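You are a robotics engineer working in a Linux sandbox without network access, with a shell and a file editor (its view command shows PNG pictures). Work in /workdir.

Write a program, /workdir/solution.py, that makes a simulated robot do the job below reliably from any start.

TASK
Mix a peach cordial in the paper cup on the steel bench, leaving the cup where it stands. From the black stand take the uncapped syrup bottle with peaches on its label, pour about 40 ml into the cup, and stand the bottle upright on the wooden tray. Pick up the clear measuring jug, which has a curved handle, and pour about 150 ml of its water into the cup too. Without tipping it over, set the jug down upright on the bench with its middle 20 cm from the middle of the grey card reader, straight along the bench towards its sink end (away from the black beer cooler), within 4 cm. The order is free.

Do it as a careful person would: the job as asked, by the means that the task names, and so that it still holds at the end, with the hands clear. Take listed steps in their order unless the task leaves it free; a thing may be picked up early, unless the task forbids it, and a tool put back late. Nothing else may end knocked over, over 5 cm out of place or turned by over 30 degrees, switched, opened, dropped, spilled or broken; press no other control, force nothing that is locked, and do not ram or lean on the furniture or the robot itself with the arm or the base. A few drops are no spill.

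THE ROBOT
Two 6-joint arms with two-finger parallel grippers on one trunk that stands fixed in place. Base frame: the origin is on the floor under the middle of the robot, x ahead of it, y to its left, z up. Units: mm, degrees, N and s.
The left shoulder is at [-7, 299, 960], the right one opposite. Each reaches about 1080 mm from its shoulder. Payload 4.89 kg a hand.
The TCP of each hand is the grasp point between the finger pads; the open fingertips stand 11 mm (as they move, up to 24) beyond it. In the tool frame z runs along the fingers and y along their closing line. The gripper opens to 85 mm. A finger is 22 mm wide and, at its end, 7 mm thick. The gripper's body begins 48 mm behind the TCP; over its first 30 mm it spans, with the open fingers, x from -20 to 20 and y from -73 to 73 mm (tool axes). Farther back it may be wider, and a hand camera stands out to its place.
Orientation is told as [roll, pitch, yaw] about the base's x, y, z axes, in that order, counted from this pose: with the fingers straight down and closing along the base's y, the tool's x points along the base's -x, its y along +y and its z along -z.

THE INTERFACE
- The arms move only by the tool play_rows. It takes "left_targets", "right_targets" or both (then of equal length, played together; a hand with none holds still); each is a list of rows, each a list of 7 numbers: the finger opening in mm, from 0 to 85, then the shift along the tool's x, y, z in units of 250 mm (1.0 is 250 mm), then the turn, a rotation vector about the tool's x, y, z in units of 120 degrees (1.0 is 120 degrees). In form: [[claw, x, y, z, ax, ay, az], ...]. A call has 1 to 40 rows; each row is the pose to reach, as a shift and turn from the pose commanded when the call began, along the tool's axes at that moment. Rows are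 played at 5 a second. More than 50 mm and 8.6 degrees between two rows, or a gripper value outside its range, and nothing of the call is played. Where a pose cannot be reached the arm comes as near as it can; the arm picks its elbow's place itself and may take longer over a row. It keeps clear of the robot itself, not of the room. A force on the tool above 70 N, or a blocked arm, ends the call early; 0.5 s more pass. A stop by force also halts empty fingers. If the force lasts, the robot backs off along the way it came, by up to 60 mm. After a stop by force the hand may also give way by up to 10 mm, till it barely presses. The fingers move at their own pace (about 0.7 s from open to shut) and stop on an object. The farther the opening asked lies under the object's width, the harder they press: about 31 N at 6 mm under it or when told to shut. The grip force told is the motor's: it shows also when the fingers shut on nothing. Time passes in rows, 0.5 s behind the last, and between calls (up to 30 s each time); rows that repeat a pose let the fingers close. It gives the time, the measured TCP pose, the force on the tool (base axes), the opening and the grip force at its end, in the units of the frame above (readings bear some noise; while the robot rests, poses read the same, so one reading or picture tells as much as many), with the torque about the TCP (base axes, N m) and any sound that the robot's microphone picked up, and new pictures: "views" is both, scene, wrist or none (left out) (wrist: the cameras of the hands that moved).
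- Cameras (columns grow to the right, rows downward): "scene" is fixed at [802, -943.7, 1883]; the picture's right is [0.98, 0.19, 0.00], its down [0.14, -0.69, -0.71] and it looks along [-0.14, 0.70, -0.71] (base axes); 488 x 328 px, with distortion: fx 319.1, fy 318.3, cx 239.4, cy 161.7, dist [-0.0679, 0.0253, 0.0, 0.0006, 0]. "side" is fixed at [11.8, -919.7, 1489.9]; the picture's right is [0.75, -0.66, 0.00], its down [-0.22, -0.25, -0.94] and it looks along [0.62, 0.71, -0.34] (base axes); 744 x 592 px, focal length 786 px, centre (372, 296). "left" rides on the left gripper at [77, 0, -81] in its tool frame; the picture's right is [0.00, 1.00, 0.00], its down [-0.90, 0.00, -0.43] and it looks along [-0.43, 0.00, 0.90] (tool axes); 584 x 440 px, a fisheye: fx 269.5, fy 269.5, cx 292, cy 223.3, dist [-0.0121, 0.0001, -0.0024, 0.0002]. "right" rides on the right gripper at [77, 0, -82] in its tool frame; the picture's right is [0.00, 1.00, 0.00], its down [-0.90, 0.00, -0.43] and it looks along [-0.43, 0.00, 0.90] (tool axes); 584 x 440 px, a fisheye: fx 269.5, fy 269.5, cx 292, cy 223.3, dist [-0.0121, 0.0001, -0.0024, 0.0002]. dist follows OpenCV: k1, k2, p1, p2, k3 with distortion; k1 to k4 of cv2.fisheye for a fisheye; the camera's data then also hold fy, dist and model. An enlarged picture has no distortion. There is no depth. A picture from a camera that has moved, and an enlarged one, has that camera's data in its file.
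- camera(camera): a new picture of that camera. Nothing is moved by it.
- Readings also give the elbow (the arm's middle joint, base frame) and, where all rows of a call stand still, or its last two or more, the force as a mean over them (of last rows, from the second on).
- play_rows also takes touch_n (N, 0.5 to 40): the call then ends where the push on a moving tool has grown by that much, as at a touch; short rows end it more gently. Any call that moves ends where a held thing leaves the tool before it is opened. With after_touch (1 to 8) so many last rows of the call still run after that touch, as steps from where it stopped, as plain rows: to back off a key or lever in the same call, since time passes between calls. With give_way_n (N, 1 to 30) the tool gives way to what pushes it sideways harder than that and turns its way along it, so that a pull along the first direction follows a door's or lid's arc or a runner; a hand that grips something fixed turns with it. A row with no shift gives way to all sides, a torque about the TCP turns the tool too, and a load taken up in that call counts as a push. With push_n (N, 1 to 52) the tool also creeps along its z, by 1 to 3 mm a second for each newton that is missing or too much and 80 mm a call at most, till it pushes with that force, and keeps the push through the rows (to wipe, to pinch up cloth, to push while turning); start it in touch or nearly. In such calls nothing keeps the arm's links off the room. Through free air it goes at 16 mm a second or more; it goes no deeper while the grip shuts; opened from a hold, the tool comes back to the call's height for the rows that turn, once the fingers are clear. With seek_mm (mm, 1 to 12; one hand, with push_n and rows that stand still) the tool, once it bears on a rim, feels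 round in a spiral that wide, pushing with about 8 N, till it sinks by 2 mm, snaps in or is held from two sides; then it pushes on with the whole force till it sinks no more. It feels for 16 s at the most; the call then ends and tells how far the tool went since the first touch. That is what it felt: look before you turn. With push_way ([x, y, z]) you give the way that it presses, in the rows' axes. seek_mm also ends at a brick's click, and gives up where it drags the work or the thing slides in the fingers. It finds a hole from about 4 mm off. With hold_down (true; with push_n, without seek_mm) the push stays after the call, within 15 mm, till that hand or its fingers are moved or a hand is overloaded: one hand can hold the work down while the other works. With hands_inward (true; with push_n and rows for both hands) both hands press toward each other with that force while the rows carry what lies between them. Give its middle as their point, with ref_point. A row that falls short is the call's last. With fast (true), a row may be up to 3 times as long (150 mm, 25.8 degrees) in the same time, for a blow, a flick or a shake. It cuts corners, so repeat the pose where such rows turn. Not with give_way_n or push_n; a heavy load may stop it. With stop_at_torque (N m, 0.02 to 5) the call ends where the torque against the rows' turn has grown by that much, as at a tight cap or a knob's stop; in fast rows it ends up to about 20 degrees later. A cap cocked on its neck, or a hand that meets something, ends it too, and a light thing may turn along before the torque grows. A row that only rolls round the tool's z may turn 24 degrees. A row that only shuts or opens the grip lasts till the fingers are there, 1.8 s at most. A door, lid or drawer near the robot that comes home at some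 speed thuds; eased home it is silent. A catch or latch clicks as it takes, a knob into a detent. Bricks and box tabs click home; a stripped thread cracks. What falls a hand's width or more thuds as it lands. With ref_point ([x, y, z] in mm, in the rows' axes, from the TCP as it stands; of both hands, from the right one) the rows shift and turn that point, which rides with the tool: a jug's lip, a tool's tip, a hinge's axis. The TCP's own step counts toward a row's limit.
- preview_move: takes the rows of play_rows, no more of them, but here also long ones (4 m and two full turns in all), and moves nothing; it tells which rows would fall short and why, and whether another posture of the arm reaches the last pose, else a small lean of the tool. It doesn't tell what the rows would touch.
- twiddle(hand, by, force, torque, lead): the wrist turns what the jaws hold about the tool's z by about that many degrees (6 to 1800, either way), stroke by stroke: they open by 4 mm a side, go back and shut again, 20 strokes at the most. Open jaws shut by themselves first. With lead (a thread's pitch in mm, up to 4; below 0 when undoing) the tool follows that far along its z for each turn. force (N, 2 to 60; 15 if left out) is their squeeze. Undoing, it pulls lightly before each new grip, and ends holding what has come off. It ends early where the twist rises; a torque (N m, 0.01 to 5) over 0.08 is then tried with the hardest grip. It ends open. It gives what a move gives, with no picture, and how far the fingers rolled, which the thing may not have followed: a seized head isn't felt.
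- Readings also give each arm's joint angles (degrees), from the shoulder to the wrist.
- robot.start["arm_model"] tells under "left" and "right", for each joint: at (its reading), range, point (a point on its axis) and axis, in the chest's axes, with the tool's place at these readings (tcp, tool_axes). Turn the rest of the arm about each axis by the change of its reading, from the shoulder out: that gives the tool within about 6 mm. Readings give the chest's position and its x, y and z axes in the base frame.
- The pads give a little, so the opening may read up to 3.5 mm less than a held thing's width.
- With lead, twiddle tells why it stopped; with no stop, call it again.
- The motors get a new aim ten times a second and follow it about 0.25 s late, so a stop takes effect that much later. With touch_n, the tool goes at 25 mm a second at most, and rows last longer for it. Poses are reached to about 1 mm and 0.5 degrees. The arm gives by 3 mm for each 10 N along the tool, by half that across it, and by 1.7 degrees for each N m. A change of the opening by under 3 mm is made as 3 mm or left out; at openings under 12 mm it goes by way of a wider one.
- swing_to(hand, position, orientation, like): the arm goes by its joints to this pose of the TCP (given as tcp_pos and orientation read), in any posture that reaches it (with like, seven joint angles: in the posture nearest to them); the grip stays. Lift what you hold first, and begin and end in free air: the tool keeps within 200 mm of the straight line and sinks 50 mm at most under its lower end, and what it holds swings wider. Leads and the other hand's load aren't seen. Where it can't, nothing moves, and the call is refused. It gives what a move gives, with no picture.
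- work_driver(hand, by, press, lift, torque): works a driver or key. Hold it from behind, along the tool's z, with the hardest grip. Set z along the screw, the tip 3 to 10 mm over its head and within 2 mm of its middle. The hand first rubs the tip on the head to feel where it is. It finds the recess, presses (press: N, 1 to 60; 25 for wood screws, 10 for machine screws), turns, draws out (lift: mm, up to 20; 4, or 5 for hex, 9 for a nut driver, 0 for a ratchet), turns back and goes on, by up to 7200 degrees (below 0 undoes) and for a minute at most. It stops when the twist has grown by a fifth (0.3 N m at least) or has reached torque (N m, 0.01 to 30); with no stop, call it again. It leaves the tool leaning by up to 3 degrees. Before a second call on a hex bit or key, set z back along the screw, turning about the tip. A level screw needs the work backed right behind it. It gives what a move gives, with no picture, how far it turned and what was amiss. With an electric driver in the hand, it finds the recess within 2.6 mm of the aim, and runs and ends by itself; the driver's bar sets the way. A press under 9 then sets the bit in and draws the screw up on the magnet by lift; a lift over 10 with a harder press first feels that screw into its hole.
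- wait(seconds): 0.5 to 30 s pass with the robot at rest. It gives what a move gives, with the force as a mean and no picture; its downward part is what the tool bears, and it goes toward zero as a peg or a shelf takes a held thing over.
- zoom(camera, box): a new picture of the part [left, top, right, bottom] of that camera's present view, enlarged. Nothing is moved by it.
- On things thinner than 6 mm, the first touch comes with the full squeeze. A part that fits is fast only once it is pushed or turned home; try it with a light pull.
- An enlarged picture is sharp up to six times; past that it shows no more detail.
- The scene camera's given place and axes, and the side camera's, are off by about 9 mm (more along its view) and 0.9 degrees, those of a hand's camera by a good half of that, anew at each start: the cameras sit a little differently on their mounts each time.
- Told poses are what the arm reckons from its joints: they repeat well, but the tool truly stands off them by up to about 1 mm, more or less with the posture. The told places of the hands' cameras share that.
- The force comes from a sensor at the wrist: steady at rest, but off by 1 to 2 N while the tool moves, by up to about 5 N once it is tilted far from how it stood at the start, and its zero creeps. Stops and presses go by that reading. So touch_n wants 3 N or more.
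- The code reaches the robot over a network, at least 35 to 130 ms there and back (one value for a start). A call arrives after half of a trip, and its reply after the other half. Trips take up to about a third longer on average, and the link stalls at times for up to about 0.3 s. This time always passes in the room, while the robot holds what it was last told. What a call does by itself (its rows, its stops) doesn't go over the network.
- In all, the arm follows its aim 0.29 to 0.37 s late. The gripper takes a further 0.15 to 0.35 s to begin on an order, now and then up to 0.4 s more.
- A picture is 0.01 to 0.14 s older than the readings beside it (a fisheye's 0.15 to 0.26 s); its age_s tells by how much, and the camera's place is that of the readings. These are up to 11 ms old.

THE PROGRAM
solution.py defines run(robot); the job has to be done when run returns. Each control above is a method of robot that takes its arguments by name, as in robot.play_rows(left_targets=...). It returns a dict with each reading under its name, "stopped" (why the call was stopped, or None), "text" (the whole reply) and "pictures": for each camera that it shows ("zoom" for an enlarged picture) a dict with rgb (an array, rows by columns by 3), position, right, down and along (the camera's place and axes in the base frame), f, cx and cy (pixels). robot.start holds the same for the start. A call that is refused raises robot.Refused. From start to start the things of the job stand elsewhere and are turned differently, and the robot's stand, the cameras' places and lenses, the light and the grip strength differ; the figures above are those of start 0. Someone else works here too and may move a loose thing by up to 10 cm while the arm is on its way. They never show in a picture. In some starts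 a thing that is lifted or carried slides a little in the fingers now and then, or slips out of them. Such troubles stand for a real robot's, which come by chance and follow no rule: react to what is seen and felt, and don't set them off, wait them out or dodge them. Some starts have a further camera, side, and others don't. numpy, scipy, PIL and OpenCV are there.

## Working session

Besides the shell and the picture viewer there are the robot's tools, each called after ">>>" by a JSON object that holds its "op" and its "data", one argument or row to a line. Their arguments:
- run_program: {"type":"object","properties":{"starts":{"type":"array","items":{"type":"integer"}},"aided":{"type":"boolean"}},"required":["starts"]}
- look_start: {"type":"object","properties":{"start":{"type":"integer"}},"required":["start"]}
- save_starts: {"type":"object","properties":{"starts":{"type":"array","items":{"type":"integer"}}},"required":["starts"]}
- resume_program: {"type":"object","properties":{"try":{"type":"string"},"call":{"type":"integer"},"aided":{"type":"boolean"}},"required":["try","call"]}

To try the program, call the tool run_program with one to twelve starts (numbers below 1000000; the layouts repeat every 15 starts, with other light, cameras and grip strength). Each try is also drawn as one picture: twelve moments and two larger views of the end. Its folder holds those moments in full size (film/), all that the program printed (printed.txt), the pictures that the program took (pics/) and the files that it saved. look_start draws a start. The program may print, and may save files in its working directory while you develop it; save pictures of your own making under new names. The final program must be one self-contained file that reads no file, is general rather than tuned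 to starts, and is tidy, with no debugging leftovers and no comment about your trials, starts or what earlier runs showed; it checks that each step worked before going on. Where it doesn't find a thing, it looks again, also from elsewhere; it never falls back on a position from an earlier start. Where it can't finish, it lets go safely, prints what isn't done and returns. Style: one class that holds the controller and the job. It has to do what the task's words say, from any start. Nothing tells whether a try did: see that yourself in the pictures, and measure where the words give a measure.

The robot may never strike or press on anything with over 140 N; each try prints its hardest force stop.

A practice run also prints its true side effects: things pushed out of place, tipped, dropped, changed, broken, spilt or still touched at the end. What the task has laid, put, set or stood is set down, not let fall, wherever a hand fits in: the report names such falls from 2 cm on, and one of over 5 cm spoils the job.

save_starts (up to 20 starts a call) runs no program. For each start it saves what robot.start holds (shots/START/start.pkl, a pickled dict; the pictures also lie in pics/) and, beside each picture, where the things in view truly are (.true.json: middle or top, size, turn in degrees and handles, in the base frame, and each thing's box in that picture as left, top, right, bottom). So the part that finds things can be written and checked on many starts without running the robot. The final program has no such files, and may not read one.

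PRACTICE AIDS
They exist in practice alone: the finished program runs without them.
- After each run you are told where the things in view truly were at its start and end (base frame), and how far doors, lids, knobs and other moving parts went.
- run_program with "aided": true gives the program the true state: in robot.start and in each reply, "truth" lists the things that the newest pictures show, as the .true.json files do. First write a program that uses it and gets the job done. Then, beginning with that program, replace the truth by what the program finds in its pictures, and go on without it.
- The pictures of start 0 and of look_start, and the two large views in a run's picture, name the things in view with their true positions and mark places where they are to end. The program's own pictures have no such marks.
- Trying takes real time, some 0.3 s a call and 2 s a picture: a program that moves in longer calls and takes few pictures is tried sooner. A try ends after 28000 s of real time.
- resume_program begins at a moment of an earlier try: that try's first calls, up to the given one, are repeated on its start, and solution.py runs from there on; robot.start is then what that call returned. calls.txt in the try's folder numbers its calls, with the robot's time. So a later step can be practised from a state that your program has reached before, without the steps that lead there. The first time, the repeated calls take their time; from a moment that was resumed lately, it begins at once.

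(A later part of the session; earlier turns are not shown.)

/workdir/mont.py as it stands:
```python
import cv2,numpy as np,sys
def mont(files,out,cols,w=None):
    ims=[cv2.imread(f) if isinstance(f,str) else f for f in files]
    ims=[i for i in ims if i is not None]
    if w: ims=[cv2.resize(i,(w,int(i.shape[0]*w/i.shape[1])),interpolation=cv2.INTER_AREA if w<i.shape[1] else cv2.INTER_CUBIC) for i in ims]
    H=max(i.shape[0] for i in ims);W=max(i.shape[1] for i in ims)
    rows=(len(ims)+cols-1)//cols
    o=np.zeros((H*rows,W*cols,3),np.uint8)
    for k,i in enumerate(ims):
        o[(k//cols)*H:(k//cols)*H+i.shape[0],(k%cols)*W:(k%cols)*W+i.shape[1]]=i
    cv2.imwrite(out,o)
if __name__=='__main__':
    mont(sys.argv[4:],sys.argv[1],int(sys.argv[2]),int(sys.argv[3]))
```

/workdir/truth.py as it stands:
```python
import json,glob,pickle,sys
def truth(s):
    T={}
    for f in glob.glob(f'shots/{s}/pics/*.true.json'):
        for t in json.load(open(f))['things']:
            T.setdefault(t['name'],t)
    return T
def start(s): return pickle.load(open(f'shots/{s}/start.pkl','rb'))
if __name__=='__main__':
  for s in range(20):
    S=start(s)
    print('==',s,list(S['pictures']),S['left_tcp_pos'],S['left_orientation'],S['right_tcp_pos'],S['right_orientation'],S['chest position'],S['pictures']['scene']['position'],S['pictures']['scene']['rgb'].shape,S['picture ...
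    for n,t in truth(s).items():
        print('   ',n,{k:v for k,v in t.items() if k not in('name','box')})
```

View /workdir/v/a.png

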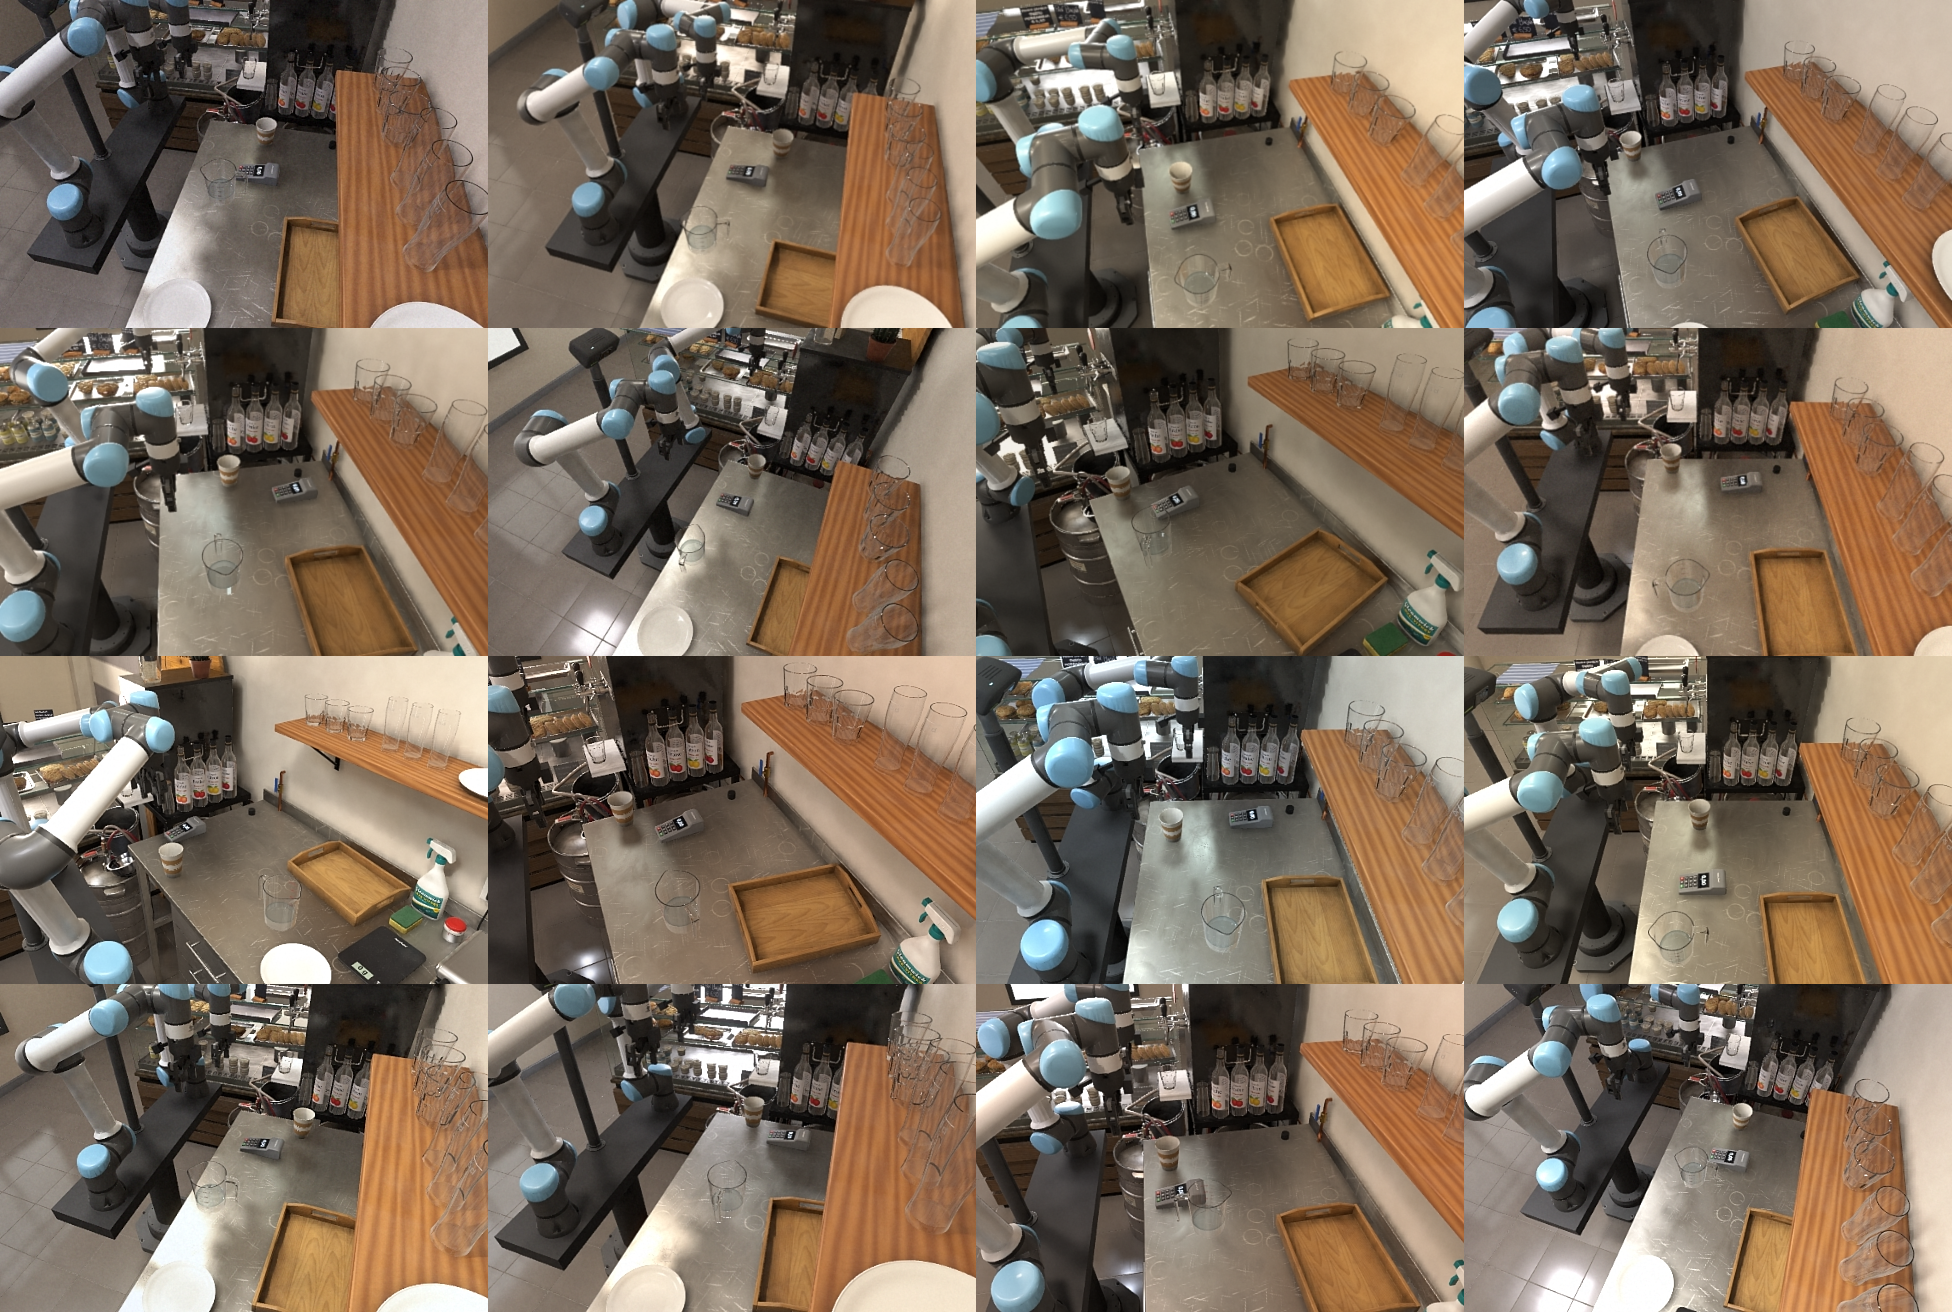

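View /workdir/v/b.png

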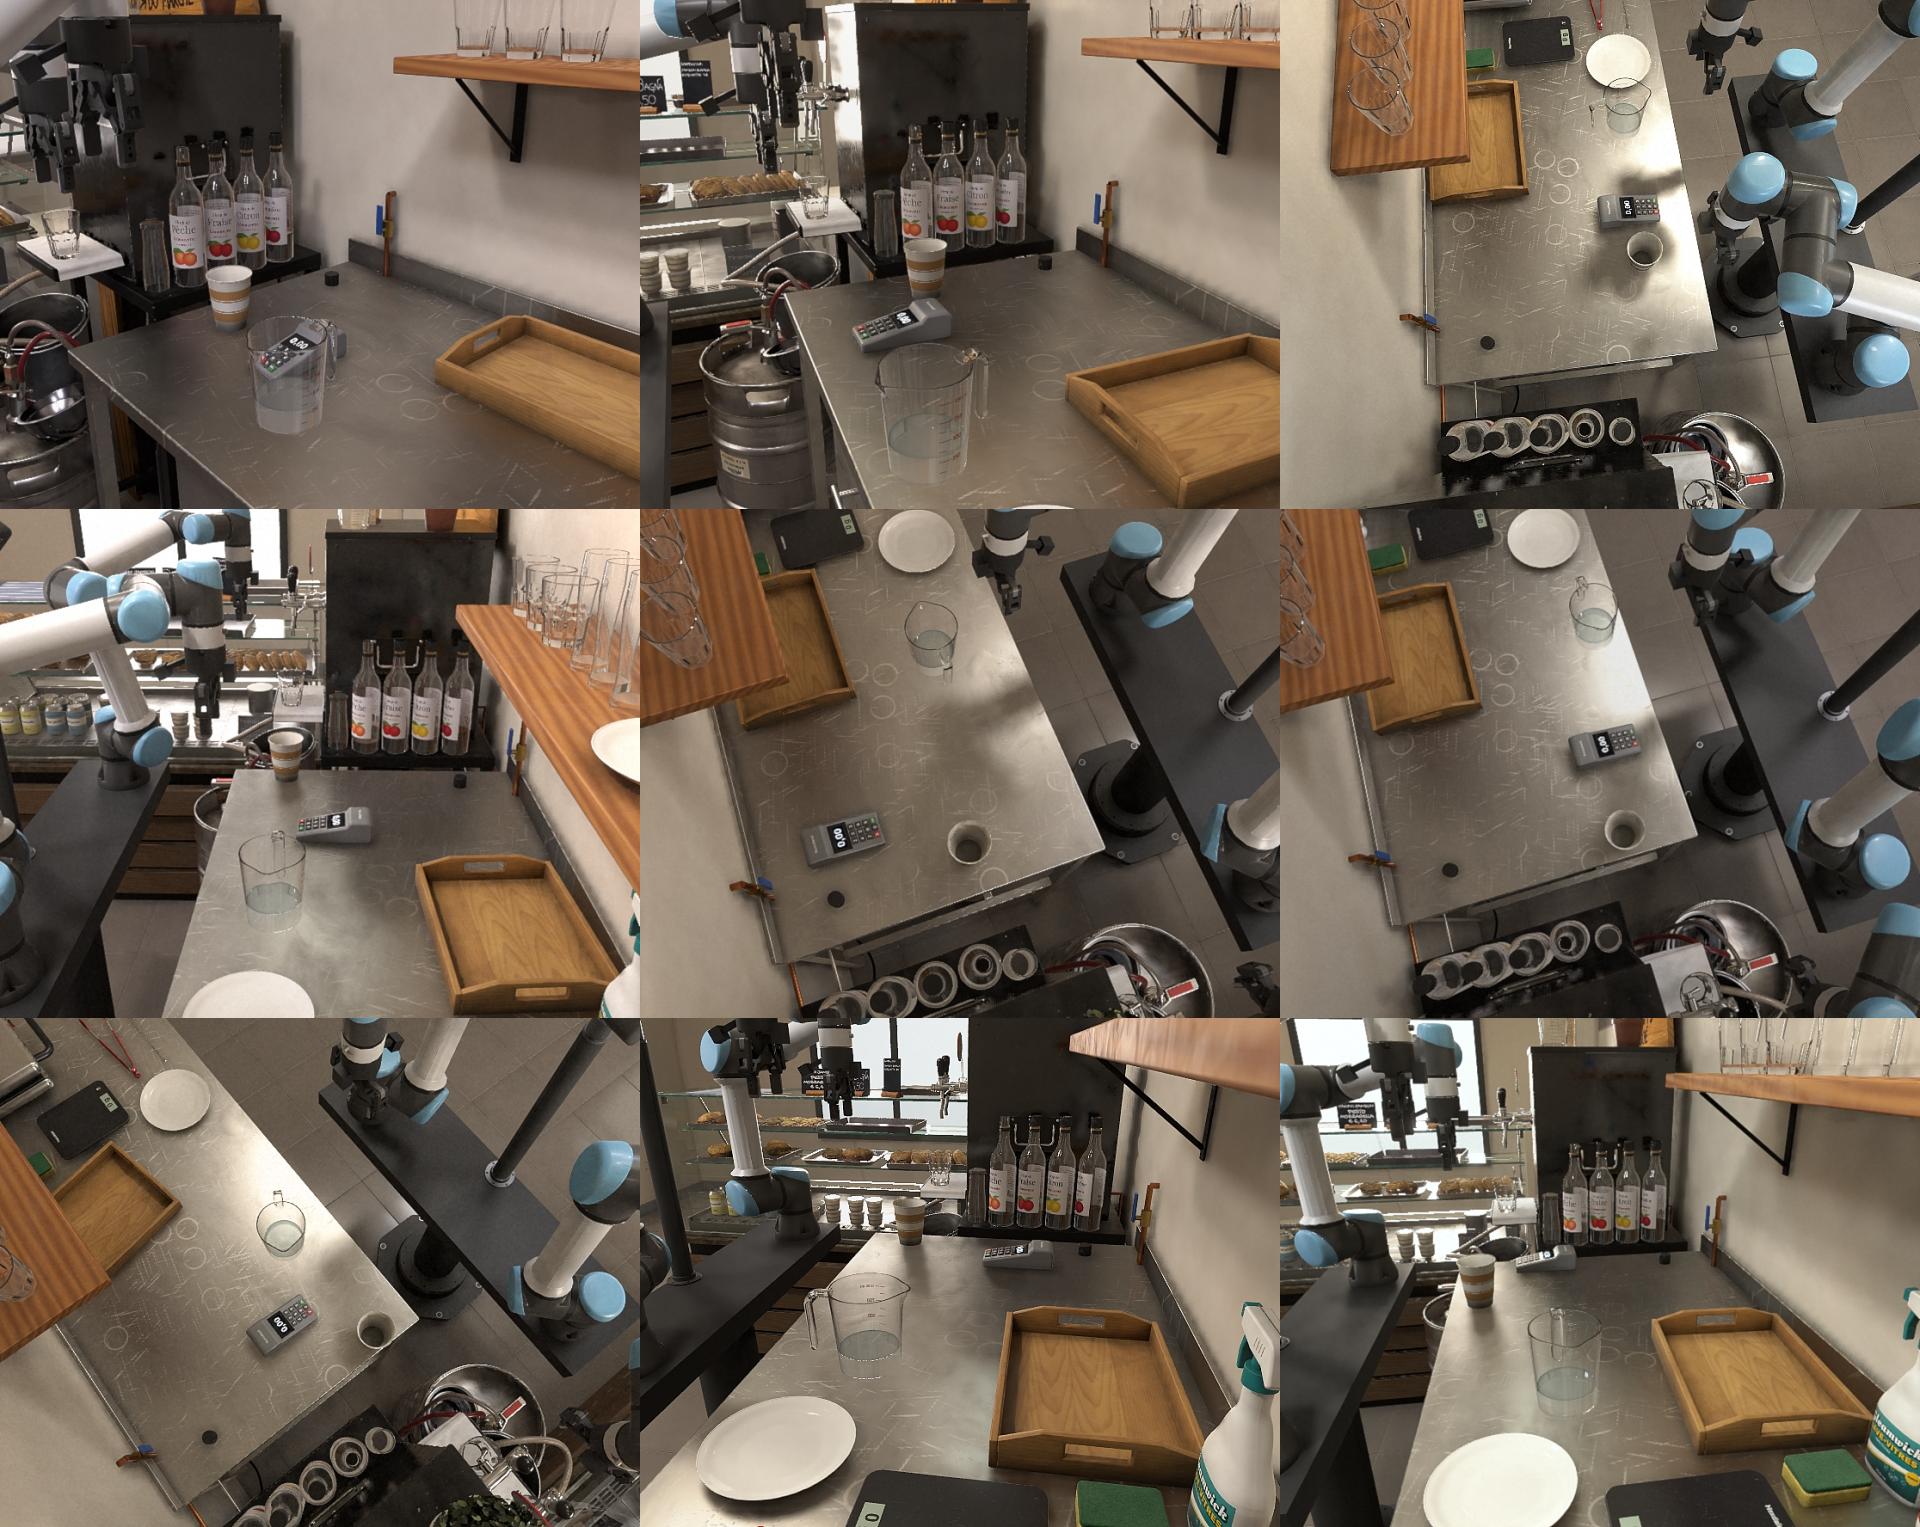

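```bash
cd /workdir; cat > kin.py <<'E'
import numpy as np, cv2, math
from scipy.spatial.transform import Rotation as Rot
DOWN=np.diag([-1.,1.,-1.])
def rot(axis,deg):
    a=np.asarray(axis,float); return Rot.from_rotvec(a/np.linalg.norm(a)*np.radians(deg)).as_matrix()
def unit(v):
    v=np.asarray(v,float); return v/np.linalg.norm(v)
def from_rpy(o): return Rot.from_euler('xyz',o,degrees=True).as_matrix()@DOWN
def to_rpy(R):
    import warnings
    with warnings.catch_warnings():
        warnings.simplefilter('ignore')
        return Rot.from_matrix(R@DOWN).as_euler('xyz',degrees=True).tolist()
def frame(z,x):
    z=unit(z); x=np.asarray(x,float); x=unit(x-z*(x@z)); return np.column_stack([x,np.cross(z,x),z])
J=[0,1,3,4,5,6]
class Arm:
    def __init__(s,m,chest):
        s.at=np.array(m['at'])[J]; s.rng=np.array(m['range'])[J]
        s.pt=np.array(m['point'])[J]+chest; s.ax=np.array([unit(m['axis'][j]) for j in J])
        s.tcp=np.array(m['tcp'])+chest; s.R=np.array(m['tool_axes']).T
    def fk(s,q):
        R=np.eye(3); t=np.zeros(3); P=[];A=[]
        for i in range(6):
            P.append(R@s.pt[i]+t); A.append(R@s.ax[i])
            Ri=rot(s.ax[i],q[i]-s.at[i]); t=t+R@(s.pt[i]-Ri@s.pt[i]); R=R@Ri
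        return R@s.tcp+t,R@s.R,np.array(P),np.array(A)
E
python3 - <<'E'
from truth import *
from kin import *
np.set_printoptions(precision=2,suppress=True)
for st in (0,3):
  S=start(st)
  for h in('left','right'):
    a=Arm(S['arm_model'][h],np.array(S['chest position']))
    p,R,P,A=a.fk(np.zeros(6)); print(h,p,'\n',R,'\n',np.hstack([P,A]))
E
```

```text
left [ 159.99   44.04 1777.1 ] 
 [[-1.  0.  0.]
 [-0.  0. -1.]
 [-0. -1. -0.]] 
 [[  60.    420.    960.1     0.      0.     -1.  ]
 [  59.96  282.01  960.1    -0.      1.      0.  ]
 [  59.99  413.   1385.09   -0.      1.     -0.  ]
 [  60.    412.97 1777.07    0.     -1.     -0.  ]
 [  60.05  285.99 1777.07    1.      0.      0.  ]
 [ 160.02  186.04 1777.08   -0.      1.      0.  ]]
right [ 160.07  -43.99 1777.1 ] 
 [[-1.  0. -0.]
 [-0.  0.  1.]
 [ 0.  1. -0.]] 
 [[  60.   -420.    960.1     0.      0.      1.  ]
 [  60.06 -282.03  960.1     0.      1.      0.  ]
 [  60.01 -412.95 1385.14    0.      1.     -0.  ]
 [  60.06 -413.02 1777.09   -0.     -1.     -0.  ]
 [  60.11 -286.04 1777.09   -1.      0.      0.  ]
 [ 160.13 -186.09 1777.13   -0.      1.     -0.  ]]
left [ 160.15   44.01 1776.84] 
 [[-1. -0. -0.]
 [ 0.  0. -1.]
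 [ 0. -1. -0.]] 
 [[  60.1   420.    959.9     0.      0.     -1.  ]
 [  60.09  282.    959.9     0.      1.      0.  ]
 [  60.15  412.98 1384.92    0.      1.     -0.  ]
 [  60.23  413.04 1776.87   -0.     -1.     -0.  ]
 [  60.15  286.   1776.87    1.     -0.     -0.  ]
 [ 160.18  186.01 1776.9     0.      1.      0.  ]]
right [ 160.04  -43.98 1776.93] 
 [[-1.  0. -0.]
 [-0. -0.  1.]
 [ 0.  1.  0.]] 
 [[  60.1  -420.    959.9     0.      0.      1.  ]
 [  60.14 -281.99  959.9    -0.      1.      0.  ]
 [  60.14 -413.06 1384.88   -0.      1.     -0.  ]
 [  60.14 -412.96 1776.87    0.     -1.      0.  ]
 [  60.08 -286.02 1776.87   -1.     -0.      0.  ]
 [ 160.14 -186.08 1776.85   -0.      1.      0.  ]]
```

```bash
cd /workdir; cat > lib0.py <<'E'
import numpy as np, cv2, math, pickle, warnings
from scipy.spatial.transform import Rotation as Rot
np.set_printoptions(precision=2,suppress=True,linewidth=200)
DOWN=np.diag([-1.,1.,-1.])
UP=np.array([0,0,1.])
def rot(axis,deg):
    a=np.asarray(axis,float); return Rot.from_rotvec(a/np.linalg.norm(a)*np.radians(deg)).as_matrix()
def unit(v):
    v=np.asarray(v,float); return v/np.linalg.norm(v)
def from_rpy(o): return Rot.from_euler('xyz',o,degrees=True).as_matrix()@DOWN
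def to_rpy(R):
    with warnings.catch_warnings():
        warnings.simplefilter('ignore')
        return Rot.from_matrix(R@DOWN).as_euler('xyz',degrees=True).tolist()
def frame(z,x):
    z=unit(z); x=np.asarray(x,float); x=unit(x-z*(x@z)); return np.column_stack([x,np.cross(z,x),z])
RNG=np.array([[-170,170],[-95,112],[2,164],[-66,273],[-170,170],[-175,175.]])
M=np.diag([1.,-1,1])
def ik(hand,p,R):
    """all solutions (flip=+1: q5>0)"""
    p=np.asarray(p,float)
    if hand=='left': p=M@p; R=M@R@M
    z=R[:,2]; W=p-242*z-np.array([60,-420,960.])
    rho=math.hypot(W[0],W[1]); out={}
    if rho<140: return out
    q1=math.atan2(W[1],W[0])-math.asin(134/rho)
    f=np.array([math.cos(q1),math.sin(q1),0]); n=np.array([-f[1],f[0],0])
    for sg in(1,-1):
        q5=sg*math.acos(np.clip(z@n,-1,1))
        if abs(math.sin(q5))<1e-3: continue
        u=(n*math.cos(q5)-z)/math.sin(q5); th=math.atan2(u@f,u[2]); d=f*math.cos(th)-UP*math.sin(th)
        q6=math.atan2(R[:,0]@np.cross(z,-d),R[:,0]@-d)
        r=W@f-100*math.cos(th); h=W[2]+100*math.sin(th)
        c=(r*r+h*h-425**2-392**2)/(2*425*392)
        if abs(c)>1: continue
        q3=math.acos(c); q2=math.atan2(r,h)-math.atan2(392*math.sin(q3),425+392*c)
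        q=np.degrees([q1,q2,q3,q2+q3-th,q5,q6]); q[3]=(q[3]+76)%360-76
        if np.all(q>=RNG[:,0]) and np.all(q<=RNG[:,1]): out[sg]=q
    return out
class Ctl:
    def __init__(s,robot):
        s.r=robot; s.s=dict(robot.start); s.grip={h:float(min(85,s.s[h+'_grip_width'])) for h in('left','right')}; s.n=0
    def upd(s,rep):
        s.s.update({k:v for k,v in rep.items() if k!='pictures'}); return rep
    def pose(s,h): return np.array(s.s[h+'_tcp_pos'],float),from_rpy(s.s[h+'_orientation'])
    def q(s,h): return np.array(s.s[h+'_joint angles'])[[0,1,3,4,5,6]]
    def play(s,h,poses,grip=None,**kw):
        if grip is not None: s.grip[h]=grip
        for i in range(0,len(poses),40):
            p0,R0=s.pose(h)
            rows=[[s.grip[h],*(R0.T@(p-p0)/250),*(Rot.from_matrix(R0.T@R).as_rotvec(degrees=True)/120)] for p,R in poses[i:i+40]]
            rep=s.upd(s.r.play_rows(**{h+'_targets':[[float(x) for x in r] for r in rows]},**kw))
            if rep['stopped']: print('STOPPED',rep['stopped']); break
        return rep
    def line(s,a,b,mm=40,deg=7):
        rv=Rot.from_matrix(a[1].T@b[1]).as_rotvec()
        n=max(1,int(math.ceil(max(np.linalg.norm(b[0]-a[0])/mm,np.degrees(np.linalg.norm(rv))/deg))))
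        return [(a[0]+(b[0]-a[0])*k/n,a[1]@Rot.from_rotvec(rv*k/n).as_matrix()) for k in range(1,n+1)]
    def go(s,h,p,R=None,mm=40,deg=7,grip=None,hold=0,**kw):
        a=s.pose(h); b=(np.array(p,float),a[1] if R is None else R)
        rep=s.play(h,s.line(a,b,mm,deg)+[b]*hold,grip,**kw)
        e=np.linalg.norm(s.pose(h)[0]-b[0])
        if e>3: print('off by',e,h,b[0])
        return rep
    def swing(s,h,p,R,flip):
        q=ik(h,p,R)[flip]
        return s.upd(s.r.swing_to(hand=h,position=[float(x) for x in p],orientation=to_rpy(R),like=[q[0],q[1],0,*q[2:]]))
    def pic(s,cam,box=None):
        rep=s.upd(s.r.zoom(camera=cam,box=list(box)) if box else s.r.camera(camera=cam))
        return rep['pictures']['zoom' if box else cam]
CAMP=np.array([77,0,-81.5]); CAMA=unit([-0.43,0,0.9025]); CAMD=unit([-0.9025,0,-0.43])
def look(eye,at,down):
    """tool pose with the camera at eye, looking at at; picture's down near down"""
    a=unit(np.array(at,float)-eye); d=np.array(down,float); d=unit(d-a*(d@a))
    R=np.column_stack([np.cross(d,a),d,a])@np.column_stack([[0,1,0],CAMD,CAMA]).T
    return np.array(eye,float)-R@CAMP,R
E
cat > solution.py <<'E'
import sys,os
print(os.getcwd(),os.listdir('.'))
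sys.path.insert(0,'/workdir')
def run(robot):
    r=robot.zoom(camera='side',box=[120,120,380,380])
    print(r['text']); p=r['pictures']['zoom']; print({k:(v.shape if k=='rgb' else v) for k,v in p.items()})
    r=robot.zoom(camera='side',box=[260,340,440,520])
    r=robot.zoom(camera='right',box=[200,200,360,340])
    p=r['pictures']['zoom']; print({k:(v.shape if k=='rgb' else v) for k,v in p.items()})
    r=robot.zoom(camera='right',box=[0,0,584,440])
    p=r['pictures']['zoom']; print({k:(v.shape if k=='rgb' else v) for k,v in p.items()})
    r=robot.zoom(camera='scene',box=[240,20,360,140])
    p=r['pictures']['zoom']; print({k:(v.shape if k=='rgb' else v) for k,v in p.items()})
    r=robot.wait(seconds=1); print(r['text']); print({k:v for k,v in r.items() if k!='text'})
    print(robot.start.get('truth'))
    import lib0
    print('import ok')
E
python3 - <<'E'
from lib0 import *
from truth import *
S=start(0)
for h in('left','right'): print(ik(h,S[h+'_tcp_pos'],from_rpy(S[h+'_orientation'])),S[h+'_joint angles'])
E
```

```text
{1: array([28.89, -5.25, 78.54, 73.15, 90.04, 28.89]), -1: array([  28.89,   24.07,   43.84,  247.77,  -90.04, -151.11])} [28.9, -5.3, 0.0, 78.5, 73.2, 90.0, 28.9]
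{1: array([21.89, -9.04, 68.91, 59.95, 89.81, 21.89]), -1: array([  21.89,   20.14,   36.12,  236.34,  -89.81, -158.11])} [21.9, -9.0, 0.0, 68.9, 60.0, 89.9, 22.0]
```

>>> {"op": "run_program", "data": {
  "starts": [0],
  "aided": true
}}

```text
start 0: the program ran to its end; ended at 2 s after 6 calls; force stops 0; side effects: none; picture: runs/002_start0/film.png
truly, at the start (base frame, mm): peach syrup bottle middle [766.0, 381.0, 1058.0], turned -48.0 degrees; paper cup middle [699.0, 121.0, 956.0], turned 103.0 degrees; serving tray top [960.0, -475.0, 909.0], turned -90.0 degrees; measuring jug middle [590.0, -212.0, 972.0], turned 4.0 degrees; steel work bench top [770.0, -510.0, 900.0], turned -90.0 degrees
truly, at the end (base frame, mm): peach syrup bottle middle [766.0, 381.0, 1058.0], turned -48.0 degrees; paper cup middle [699.0, 121.0, 956.0], turned 103.0 degrees; serving tray top [960.0, -475.0, 909.0], turned -90.0 degrees; measuring jug middle [590.0, -212.0, 972.0], turned 4.0 degrees; steel work bench top [770.0, -510.0, 900.0], turned -90.0 degrees
truly, parts that move: card reader cancel key slides from 0 (shut) to 2 (open) mm: -0 at the start, -0 to -0 on the way, -0 at the end; card reader zero key slides from 0 (shut) to 2 (open) mm: -0 at the start, -0 to -0 on the way, -0 at the end
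0.16, 0.06, 0.02]
right_ft_torque: [0.01, -0.01, 0.0]
right_grip_width: 85.2
right_grasp_force: 0.2
right_joint angles: [21.9, -9.0, 0.0, 68.9, 60.0, 89.9, 22.0]
right_elbow: [-3.9, -438.1, 1380.2]
chest position: [0.0, 0.0, 960.1]
chest axes: [[1.0, 0.0, 0.0], [0.0, 1.0, 0.0], [0.0, 0.0, 1.0]]
{'stopped': None, 'clock': 1.9, 'left_tcp_pos': [377.1, 92.1, 1253.7], 'left_orientation': [0.1, 0.1, 0.0], 'left_ft_force': [0.1, 0.2, -0.1], 'left_mean force': [0.04, 0.05, -0.05], 'left_ft_torque': [-0.03, 0.02, 0.0], 'left_grip_width': 85.2, 'left_grasp_force': 0.0, 'left_joint angles': [28.9, -5.3, 0.0, 78.5, 73.2, 90.0, 28.9], 'left_elbow': [22.9, 433.0, 1382.9], 'right_tcp_pos': [355.5, -156.0, 1334.6], 'right_orientation': [0.2, 0.0, 0.0], 'right_ft_force': [0.0, 0.0, 0.1], 'right_mean force': [0.16, 0.06, 0.02], 'right_ft_torque': [0.01, -0.01, 0.0], 'right_grip_width': 85.2, 'right_grasp_force': 0.2, 'right_joint angles': [21.9, -9.0, 0.0, 68.9, 60.0, 89.9, 22.0], 'right_elbow': [-3.9, -438.1, 1380.2], 'chest position': [0.0, 0.0, 960.1], 'chest axes': [[1.0, 0.0, 0.0], [0.0, 1.0, 0.0], [0.0, 0.0, 1.0]], 'truth': [{'name': 'peach syrup bottle', 'centre': [766.0, 381.0, 1058.0], 'size': [77.0, 77.0, 316.0], 'yaw': -48.0, 'tilt': 0, 'foot_top_z': [900.0, 1216.0]}, {'name': 'paper cup', 'centre': [699.0, 121.0, 956.0], 'size': [90.0, 88.0, 112.0], 'yaw': 103.0, 'tilt': 0, 'foot_top_z': [900.0, 1012.0]}, {'name': 'serving tray', 'top': [960.0, -475.0, 909.0], 'size': [328.0, 238.0], 'yaw': -90.0}, {'name': 'measuring jug', 'centre': [590.0, -212.0, 972.0], 'size': [173.0, 120.0, 145.0], 'yaw': 4.0, 'tilt': 0, 'foot_top_z': [900.0, 1045.0], 'handles': [[670.0, -207.0, 980.0]]}, {'name': 'steel work bench', 'top': [770.0, -510.0, 900.0], 'size': [1460.0, 680.0], 'yaw': -90.0}],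 'pictures': {}}
[{'name': 'peach syrup bottle', 'centre': [766.0, 381.0, 1058.0], 'size': [77.0, 77.0, 316.0], 'yaw': -48.0, 'tilt': 0, 'foot_top_z': [900.0, 1216.0]}, {'name': 'paper cup', 'centre': [699.0, 121.0, 956.0], 'size': [90.0, 88.0, 112.0], 'yaw': 103.0, 'tilt': 0, 'foot_top_z': [900.0, 1012.0]}, {'name': 'serving tray', 'top': [960.0, -475.0, 909.0], 'size': [328.0, 238.0], 'yaw': -90.0}, {'name': 'measuring jug', 'centre': [590.0, -212.0, 972.0], 'size': [173.0, 120.0, 145.0], 'yaw': 4.0, 'tilt': 0, 'foot_top_z': [900.0, 1045.0], 'handles': [[670.0, -207.0, 980.0]]}, {'name': 'steel work bench', 'top': [770.0, -510.0, 900.0], 'size': [1460.0, 680.0], 'yaw': -90.0}]
import ok
```

```bash
cd /workdir; ls -R runs | head -60; cat runs/002_start0/calls.txt; grep -v '^\(left\|right\|chest\)' runs/002_start0/printed.txt | cut -c1-600 | head -20; cat runs/002_start0/pics/*zoom*.json
```

```text
runs:
002_start0

runs/002_start0:
calls.txt
film
film.png
pics
printed.txt
solution.py

runs/002_start0/film:
00_0s.png
01_0s.png
02_0s.png
03_0s.png
04_0s.png
05_0s.png
06_2s.png
07_2s.png
08_2s.png
09_2s.png
10_2s.png
11_2s.png

runs/002_start0/pics:
000_left.json
000_left.png
000_right.json
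000_right.png
000_scene.json
000_scene.png
000_side.json
000_side.png
001_zoom.json
001_zoom.png
002_zoom.json
002_zoom.png
003_zoom.json
003_zoom.png
004_zoom.json
004_zoom.png
005_zoom.json
005_zoom.png
1 0.1 s zoom
2 0.1 s zoom
3 0.2 s zoom
4 0.3 s zoom
5 0.3 s zoom
6 1.9 s wait
/workdir/runs/002_start0 ['.link', 'solution.py', 'printed.txt', 'pics']
2.28 times; it has an f, cx and cy of its own
{'position': array([  11.8, -919.7, 1489.9]), 'right': array([ 0.7521, -0.659 ,  0.    ]), 'down': array([-0.2218, -0.2532, -0.9416]), 'along': array([ 0.6206,  0.7082, -0.3366]), 'f': 1789.3, 'cx': 649.8, 'cy': 400.7, 'age_s': 0.046, 'rgb': (592, 744, 3)}
{'position': array([ 279. , -155.2, 1416.6]), 'right': array([-3.0e-04,  1.0e+00,  3.7e-03]), 'down': array([ 0.9019, -0.0013,  0.4318]), 'along': array([ 0.4318,  0.0035, -0.9019]), 'f': 885.4, 'cx': 338.6, 'cy': 117.0, 'age_s': 0.208, 'rgb': (584, 584, 3)}
{'position': array([ 279. , -155.2, 1416.6]), 'right': array([-4.0e-04,  1.0e+00,  3.7e-03]), 'down': array([ 0.9019, -0.0012,  0.4318]), 'along': array([ 0.4318,  0.0035, -0.9019]), 'f': 136.2, 'cx': 291.8, 'cy': 291.8, 'age_s': 0.202, 'rgb': (584, 584, 3)}
{'position': array([ 802. , -943.7, 1883. ]), 'right': array([0.9815, 0.1915, 0.    ]), 'down': array([ 0.1351, -0.6924, -0.7088]), 'along': array([-0.1357,  0.6957, -0.7054]), 'f': 847.7, 'cx': 79.6, 'cy': 385.1, 'age_s': 0.07, 'rgb': (327, 488, 3)}
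clock: 1.9
{'stopped': None, 'clock': 1.9, 'left_tcp_pos': [377.1, 92.1, 1253.7], 'left_orientation': [0.1, 0.1, 0.0], 'left_ft_force': [0.1, 0.2, -0.1], 'left_mean force': [0.04, 0.05, -0.05], 'left_ft_torque': [-0.03, 0.02, 0.0], 'left_grip_width': 85.2, 'left_grasp_force': 0.0, 'left_joint angles': [28.9, -5.3, 0.0, 78.5, 73.2, 90.0, 28.9], 'left_elbow': [22.9, 433.0, 1382.9], 'right_tcp_pos': [355.5, -156.0, 1334.6], 'right_orientation': [0.2, 0.0, 0.0], 'right_ft_force': [0.0, 0.0, 0.1], 'right_mean force': [0.16, 0.06, 0.02], 'right_ft_torque': [0.01, -0.01, 0.0], 'right_grip_width': 85.2, 'right_g
[{'name': 'peach syrup bottle', 'centre': [766.0, 381.0, 1058.0], 'size': [77.0, 77.0, 316.0], 'yaw': -48.0, 'tilt': 0, 'foot_top_z': [900.0, 1216.0]}, {'name': 'paper cup', 'centre': [699.0, 121.0, 956.0], 'size': [90.0, 88.0, 112.0], 'yaw': 103.0, 'tilt': 0, 'foot_top_z': [900.0, 1012.0]}, {'name': 'serving tray', 'top': [960.0, -475.0, 909.0], 'size': [328.0, 238.0], 'yaw': -90.0}, {'name': 'measuring jug', 'centre': [590.0, -212.0, 972.0], 'size': [173.0, 120.0, 145.0], 'yaw': 4.0, 'tilt': 0, 'foot_top_z': [900.0, 1045.0], 'handles': [[670.0, -207.0, 980.0]]}, {'name': 'steel work bench', 
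import ok
{"position": [11.8, -919.7, 1489.9], "right": [0.7521, -0.659, 0.0], "down": [-0.2218, -0.2532, -0.9416], "along": [0.6206, 0.7082, -0.3366], "f": 1789.3, "cx": 649.8, "cy": 400.7, "age_s": 0.046}{"position": [11.8, -919.7, 1489.9], "right": [0.7521, -0.659, 0.0], "down": [-0.2218, -0.2532, -0.9416], "along": [0.6206, 0.7082, -0.3366], "f": 2584.6, "cx": 444.4, "cy": -144.7, "age_s": 0.05}{"position": [279.0, -155.2, 1416.6], "right": [-0.0003, 1.0, 0.0037], "down": [0.9019, -0.0013, 0.4318], "along": [0.4318, 0.0035, -0.9019], "f": 885.4, "cx": 338.6, "cy": 117.0, "age_s": 0.208}{"position": [279.0, -155.2, 1416.6], "right": [-0.0004, 1.0, 0.0037], "down": [0.9019, -0.0012, 0.4318], "along": [0.4318, 0.0035, -0.9019], "f": 136.2, "cx": 291.8, "cy": 291.8, "age_s": 0.202}{"position": [802.0, -943.7, 1883.0], "right": [0.9815, 0.1915, 0.0], "down": [0.1351, -0.6924, -0.7088], "along": [-0.1357, 0.6957, -0.7054], "f": 847.7, "cx": 79.6, "cy": 385.1, "age_s": 0.07}
```

```bash
cd /workdir; python3 mont.py v/a.png 2 0 runs/002_start0/pics/00[1235]_zoom.png; cat runs/002_start0/printed.txt | head -3
```

```text
/workdir/runs/002_start0 ['.link', 'solution.py', 'printed.txt', 'pics']
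2.28 times; it has an f, cx and cy of its own
{'position': array([  11.8, -919.7, 1489.9]), 'right': array([ 0.7521, -0.659 ,  0.    ]), 'down': array([-0.2218, -0.2532, -0.9416]), 'along': array([ 0.6206,  0.7082, -0.3366]), 'f': 1789.3, 'cx': 649.8, 'cy': 400.7, 'age_s': 0.046, 'rgb': (592, 744, 3)}
```

View /workdir/v/a.png

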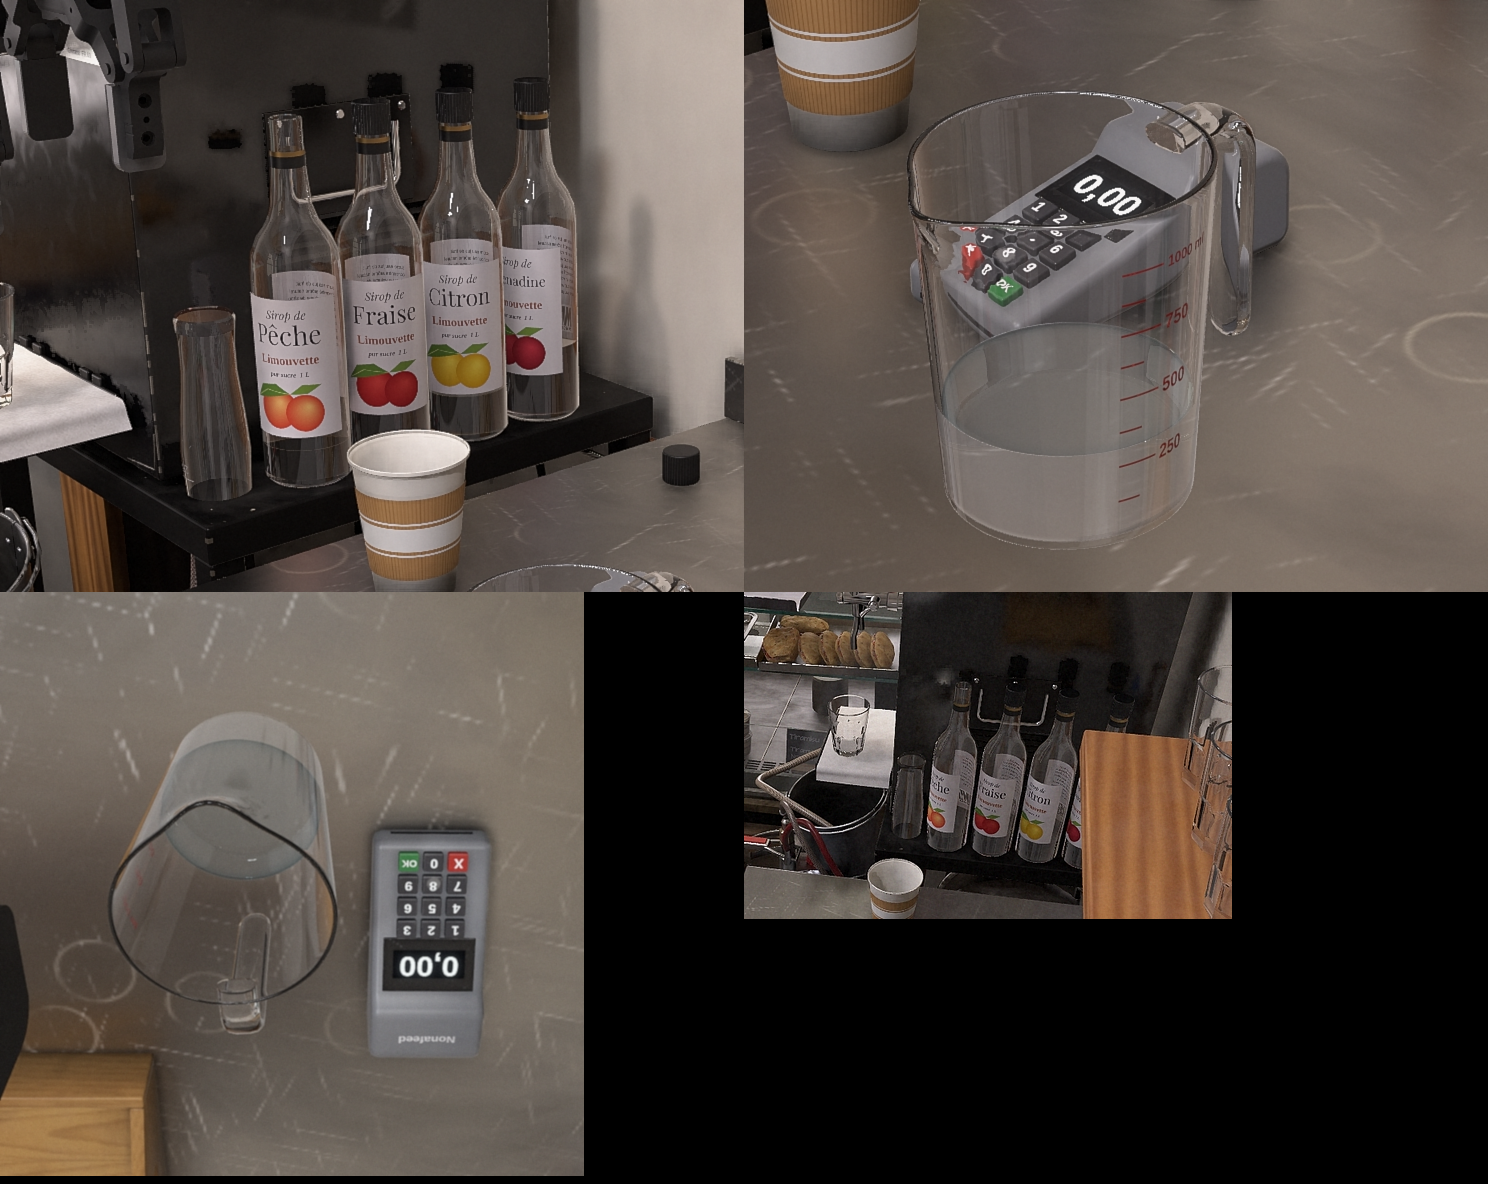

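```bash
cd /workdir; cat > solution.py <<'E'
import sys
sys.path.insert(0,'/workdir')
from lib0 import *
def run(robot):
    c=Ctl(robot)
    def view(h,eye,at,down,boxes=()):
        p,R=look(np.array(eye,float),at,down); print(h,p,ik(h,p,R))
        c.go(h,p,R); c.pic(h)
        for b in boxes: c.pic(h,b)
    Z=[(192,123,392,323)]
    L0=c.pose('left');R0=c.pose('right')
    c.go('right',[300,-450,1350])
    view('left',[450,100,1150],[766,381,1060],(0,0,1),Z+[(142,73,442,373)])
    view('left',[700,-20,1130],[766,381,1060],(0,0,1),Z+[(142,73,442,373)])
    view('left',[480,100,1450],[766,381,1300],(0,0,1),[(142,73,442,373)])
    view('left',[400,100,1400],[950,-300,1400],(0,0,1),[(142,73,442,373)])
    view('left',[590,-40,1080],[590,-212,980],(0,-1,0),[(142,73,442,373)])
    c.go('left',*L0)
    view('right',[590,-520,1050],[590,-212,990],(0,0,1),Z)
    view('right',[590,-212,1330],[590,-212,990],(1,0,0),Z)
    view('right',[400,-350,1300],[377,92,1350],(0,0,1),Z)
    view('right',[400,-500,1300],[950,-600,1200],(0,0,1),[(142,73,442,373)])
E
python3 - <<'E'
from lib0 import *
for h,eye,at,d in [('left',[450,100,1150],[766,381,1060],(0,0,1)),('left',[700,-20,1130],[766,381,1060],(0,0,1)),('left',[480,100,1450],[766,381,1300],(0,0,1)),('left',[400,100,1400],[950,-300,1400],(0,0,1)),('left',[590,-40,1080],[590,-212,980],(0,-1,0)),('right',[590,-520,1050],[590,-212,990],(0,0,1)),('right',[590,-212,1330],[590,-212,990],(1,0,0)),('right',[400,-350,1300],[377,92,1350],(0,0,1)),('right',[400,-500,1300],[950,-600,1200],(0,0,1))]:
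    for dd in (1,-1):
        p,R=look(np.array(eye,float),at,dd*np.array(d)); print(h,dd,p,R[:,2],ik(h,p,R))
E
```

```text
left 1 [ 533.34  174.11 1161.49] [ 0.59  0.53 -0.61] {1: array([ 32.95,   1.19, 104.93, 125.22, 139.9 ,  65.64])}
left -1 [ 522.62  164.58 1094.09] [0.73 0.65 0.23] {-1: array([  39.66,   16.53,  118.28,  102.54, -164.02,  -56.7 ])}
left 1 [ 718.03   89.52 1145.85] [ 0.13  0.81 -0.58] {1: array([ 30.58,  54.26,  17.47,  44.6 , 139.57, 123.95])}
left -1 [ 716.13   77.98 1077.93] [0.16 0.95 0.27] {-1: array([  33.61,   74.66,   36.66,  166.94, -151.36, -149.02])}
left 1 [ 559.89  178.5  1444.89] [ 0.5   0.49 -0.72] {1: array([ 28.56,  11.02,  45.78,  72.53, 131.65,  67.04])}
left -1 [ 542.67  161.57 1380.34] [0.71 0.7  0.09] {}
left 1 [ 486.29   37.24 1434.46] [ 0.73 -0.53 -0.43] {1: array([ 23.44, -13.39,  92.33, 142.91,  78.65,  -5.49]), -1: array([ 23.44,   9.71,  40.76, -65.55, -78.65, 174.51])}
left -1 [ 486.29   37.24 1365.54] [ 0.73 -0.53  0.43] {1: array([  23.44,    5.91,  116.68,  238.61,   78.65, -174.51]), -1: array([ 23.44, -14.33, 107.32,  29.01, -78.65,   5.49])}
left 1 [ 590.   -149.56 1056.16] [ 0.   -0.56 -0.83] {1: array([ 27.96,  28.01,  78.25, 124.03,  60.11, -57.26])}
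left -1 [ 590.   -114.92  996.58] [ 0.   -1.   -0.08] {1: array([ 16.22,  50.06,  92.76, 216.43,  16.87, 164.28]), -1: array([ 16.22,  39.3 ,  77.47,  10.37, -16.87, -15.72])}
right 1 [ 590.   -408.68 1063.42] [ 0.    0.8  -0.59] {1: array([ -32.9 ,   11.88,   94.32,   69.92,   47.55, -137.4 ]), -1: array([-32.9 ,  38.  ,  73.98, 255.7 , -47.55,  42.6 ])}
right -1 [ 590.   -421.86  995.78] [0.   0.97 0.25] {1: array([-37.37,  43.7 ,  84.03,  14.72,  39.69, -18.09]), -1: array([-37.37,  56.32,  97.68, 221.  , -39.69, 161.91])}
right 1 [ 624.46 -212.   1223.3 ] [-0.43  0.   -0.9 ] {1: array([ 6.25, 35.78, 26.91, 37.35, 87.32,  5.64])}
right -1 [ 555.54 -212.   1223.3 ] [ 0.43  0.   -0.9 ] {1: array([  10.39,   -8.06,   95.35,  112.4 ,   94.45, -170.6 ])}
right 1 [ 394.69 -247.99 1346.22] [-0.05  0.94 -0.33] {1: array([ -31.68,  -12.89,   82.54,   10.88,   38.96, -154.75]), -1: array([-31.68,  -1.75,  98.37, 217.85, -38.96,  25.25])}
right -1 [ 394.29 -240.26 1277.74] [-0.04  0.85  0.53] {1: array([-27.  ,   5.92, 109.84, -25.5 ,  42.68, -42.51]), -1: array([-27.  ,  -1.93, 141.31, 178.12, -42.68, 137.49])}
right 1 [ 509.3  -519.87 1315.13] [ 0.8  -0.15 -0.58] {1: array([-44.72, -32.07, 113.2 , 130.16,  62.65, -21.75]), -1: array([-44.72,  -9.27,  76.44, -63.81, -62.65, 158.25])}
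right -1 [ 497.36 -517.7  1247.29] [ 0.95 -0.17  0.26] {1: array([ -53.6 ,   -7.96,  145.93,  248.61,   48.6 , -166.01]), -1: array([-53.6 , -37.44, 130.45,  23.65, -48.6 ,  13.99])}
```

```bash
cd /workdir; sed -i "s/view('left',\[590,-40,1080\],\[590,-212,980\],(0,-1,0),\[(142,73,442,373)\])/view('left',[500,50,1200],[590,-212,980],(0,0,1),Z)/" solution.py; sed -i "s/\[590,-520,1050\]/[590,-520,1070]/; s/\[400,-350,1300\],\[377,92,1350\]/[400,-300,1300],[377,92,1350]/" solution.py; cat solution.py | tail -14
```

```text
        for b in boxes: c.pic(h,b)
    Z=[(192,123,392,323)]
    L0=c.pose('left');R0=c.pose('right')
    c.go('right',[300,-450,1350])
    view('left',[450,100,1150],[766,381,1060],(0,0,1),Z+[(142,73,442,373)])
    view('left',[700,-20,1130],[766,381,1060],(0,0,1),Z+[(142,73,442,373)])
    view('left',[480,100,1450],[766,381,1300],(0,0,1),[(142,73,442,373)])
    view('left',[400,100,1400],[950,-300,1400],(0,0,1),[(142,73,442,373)])
    view('left',[500,50,1200],[590,-212,980],(0,0,1),Z)
    c.go('left',*L0)
    view('right',[590,-520,1070],[590,-212,990],(0,0,1),Z)
    view('right',[590,-212,1330],[590,-212,990],(1,0,0),Z)
    view('right',[400,-300,1300],[377,92,1350],(0,0,1),Z)
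    view('right',[400,-500,1300],[950,-600,1200],(0,0,1),[(142,73,442,373)])
```

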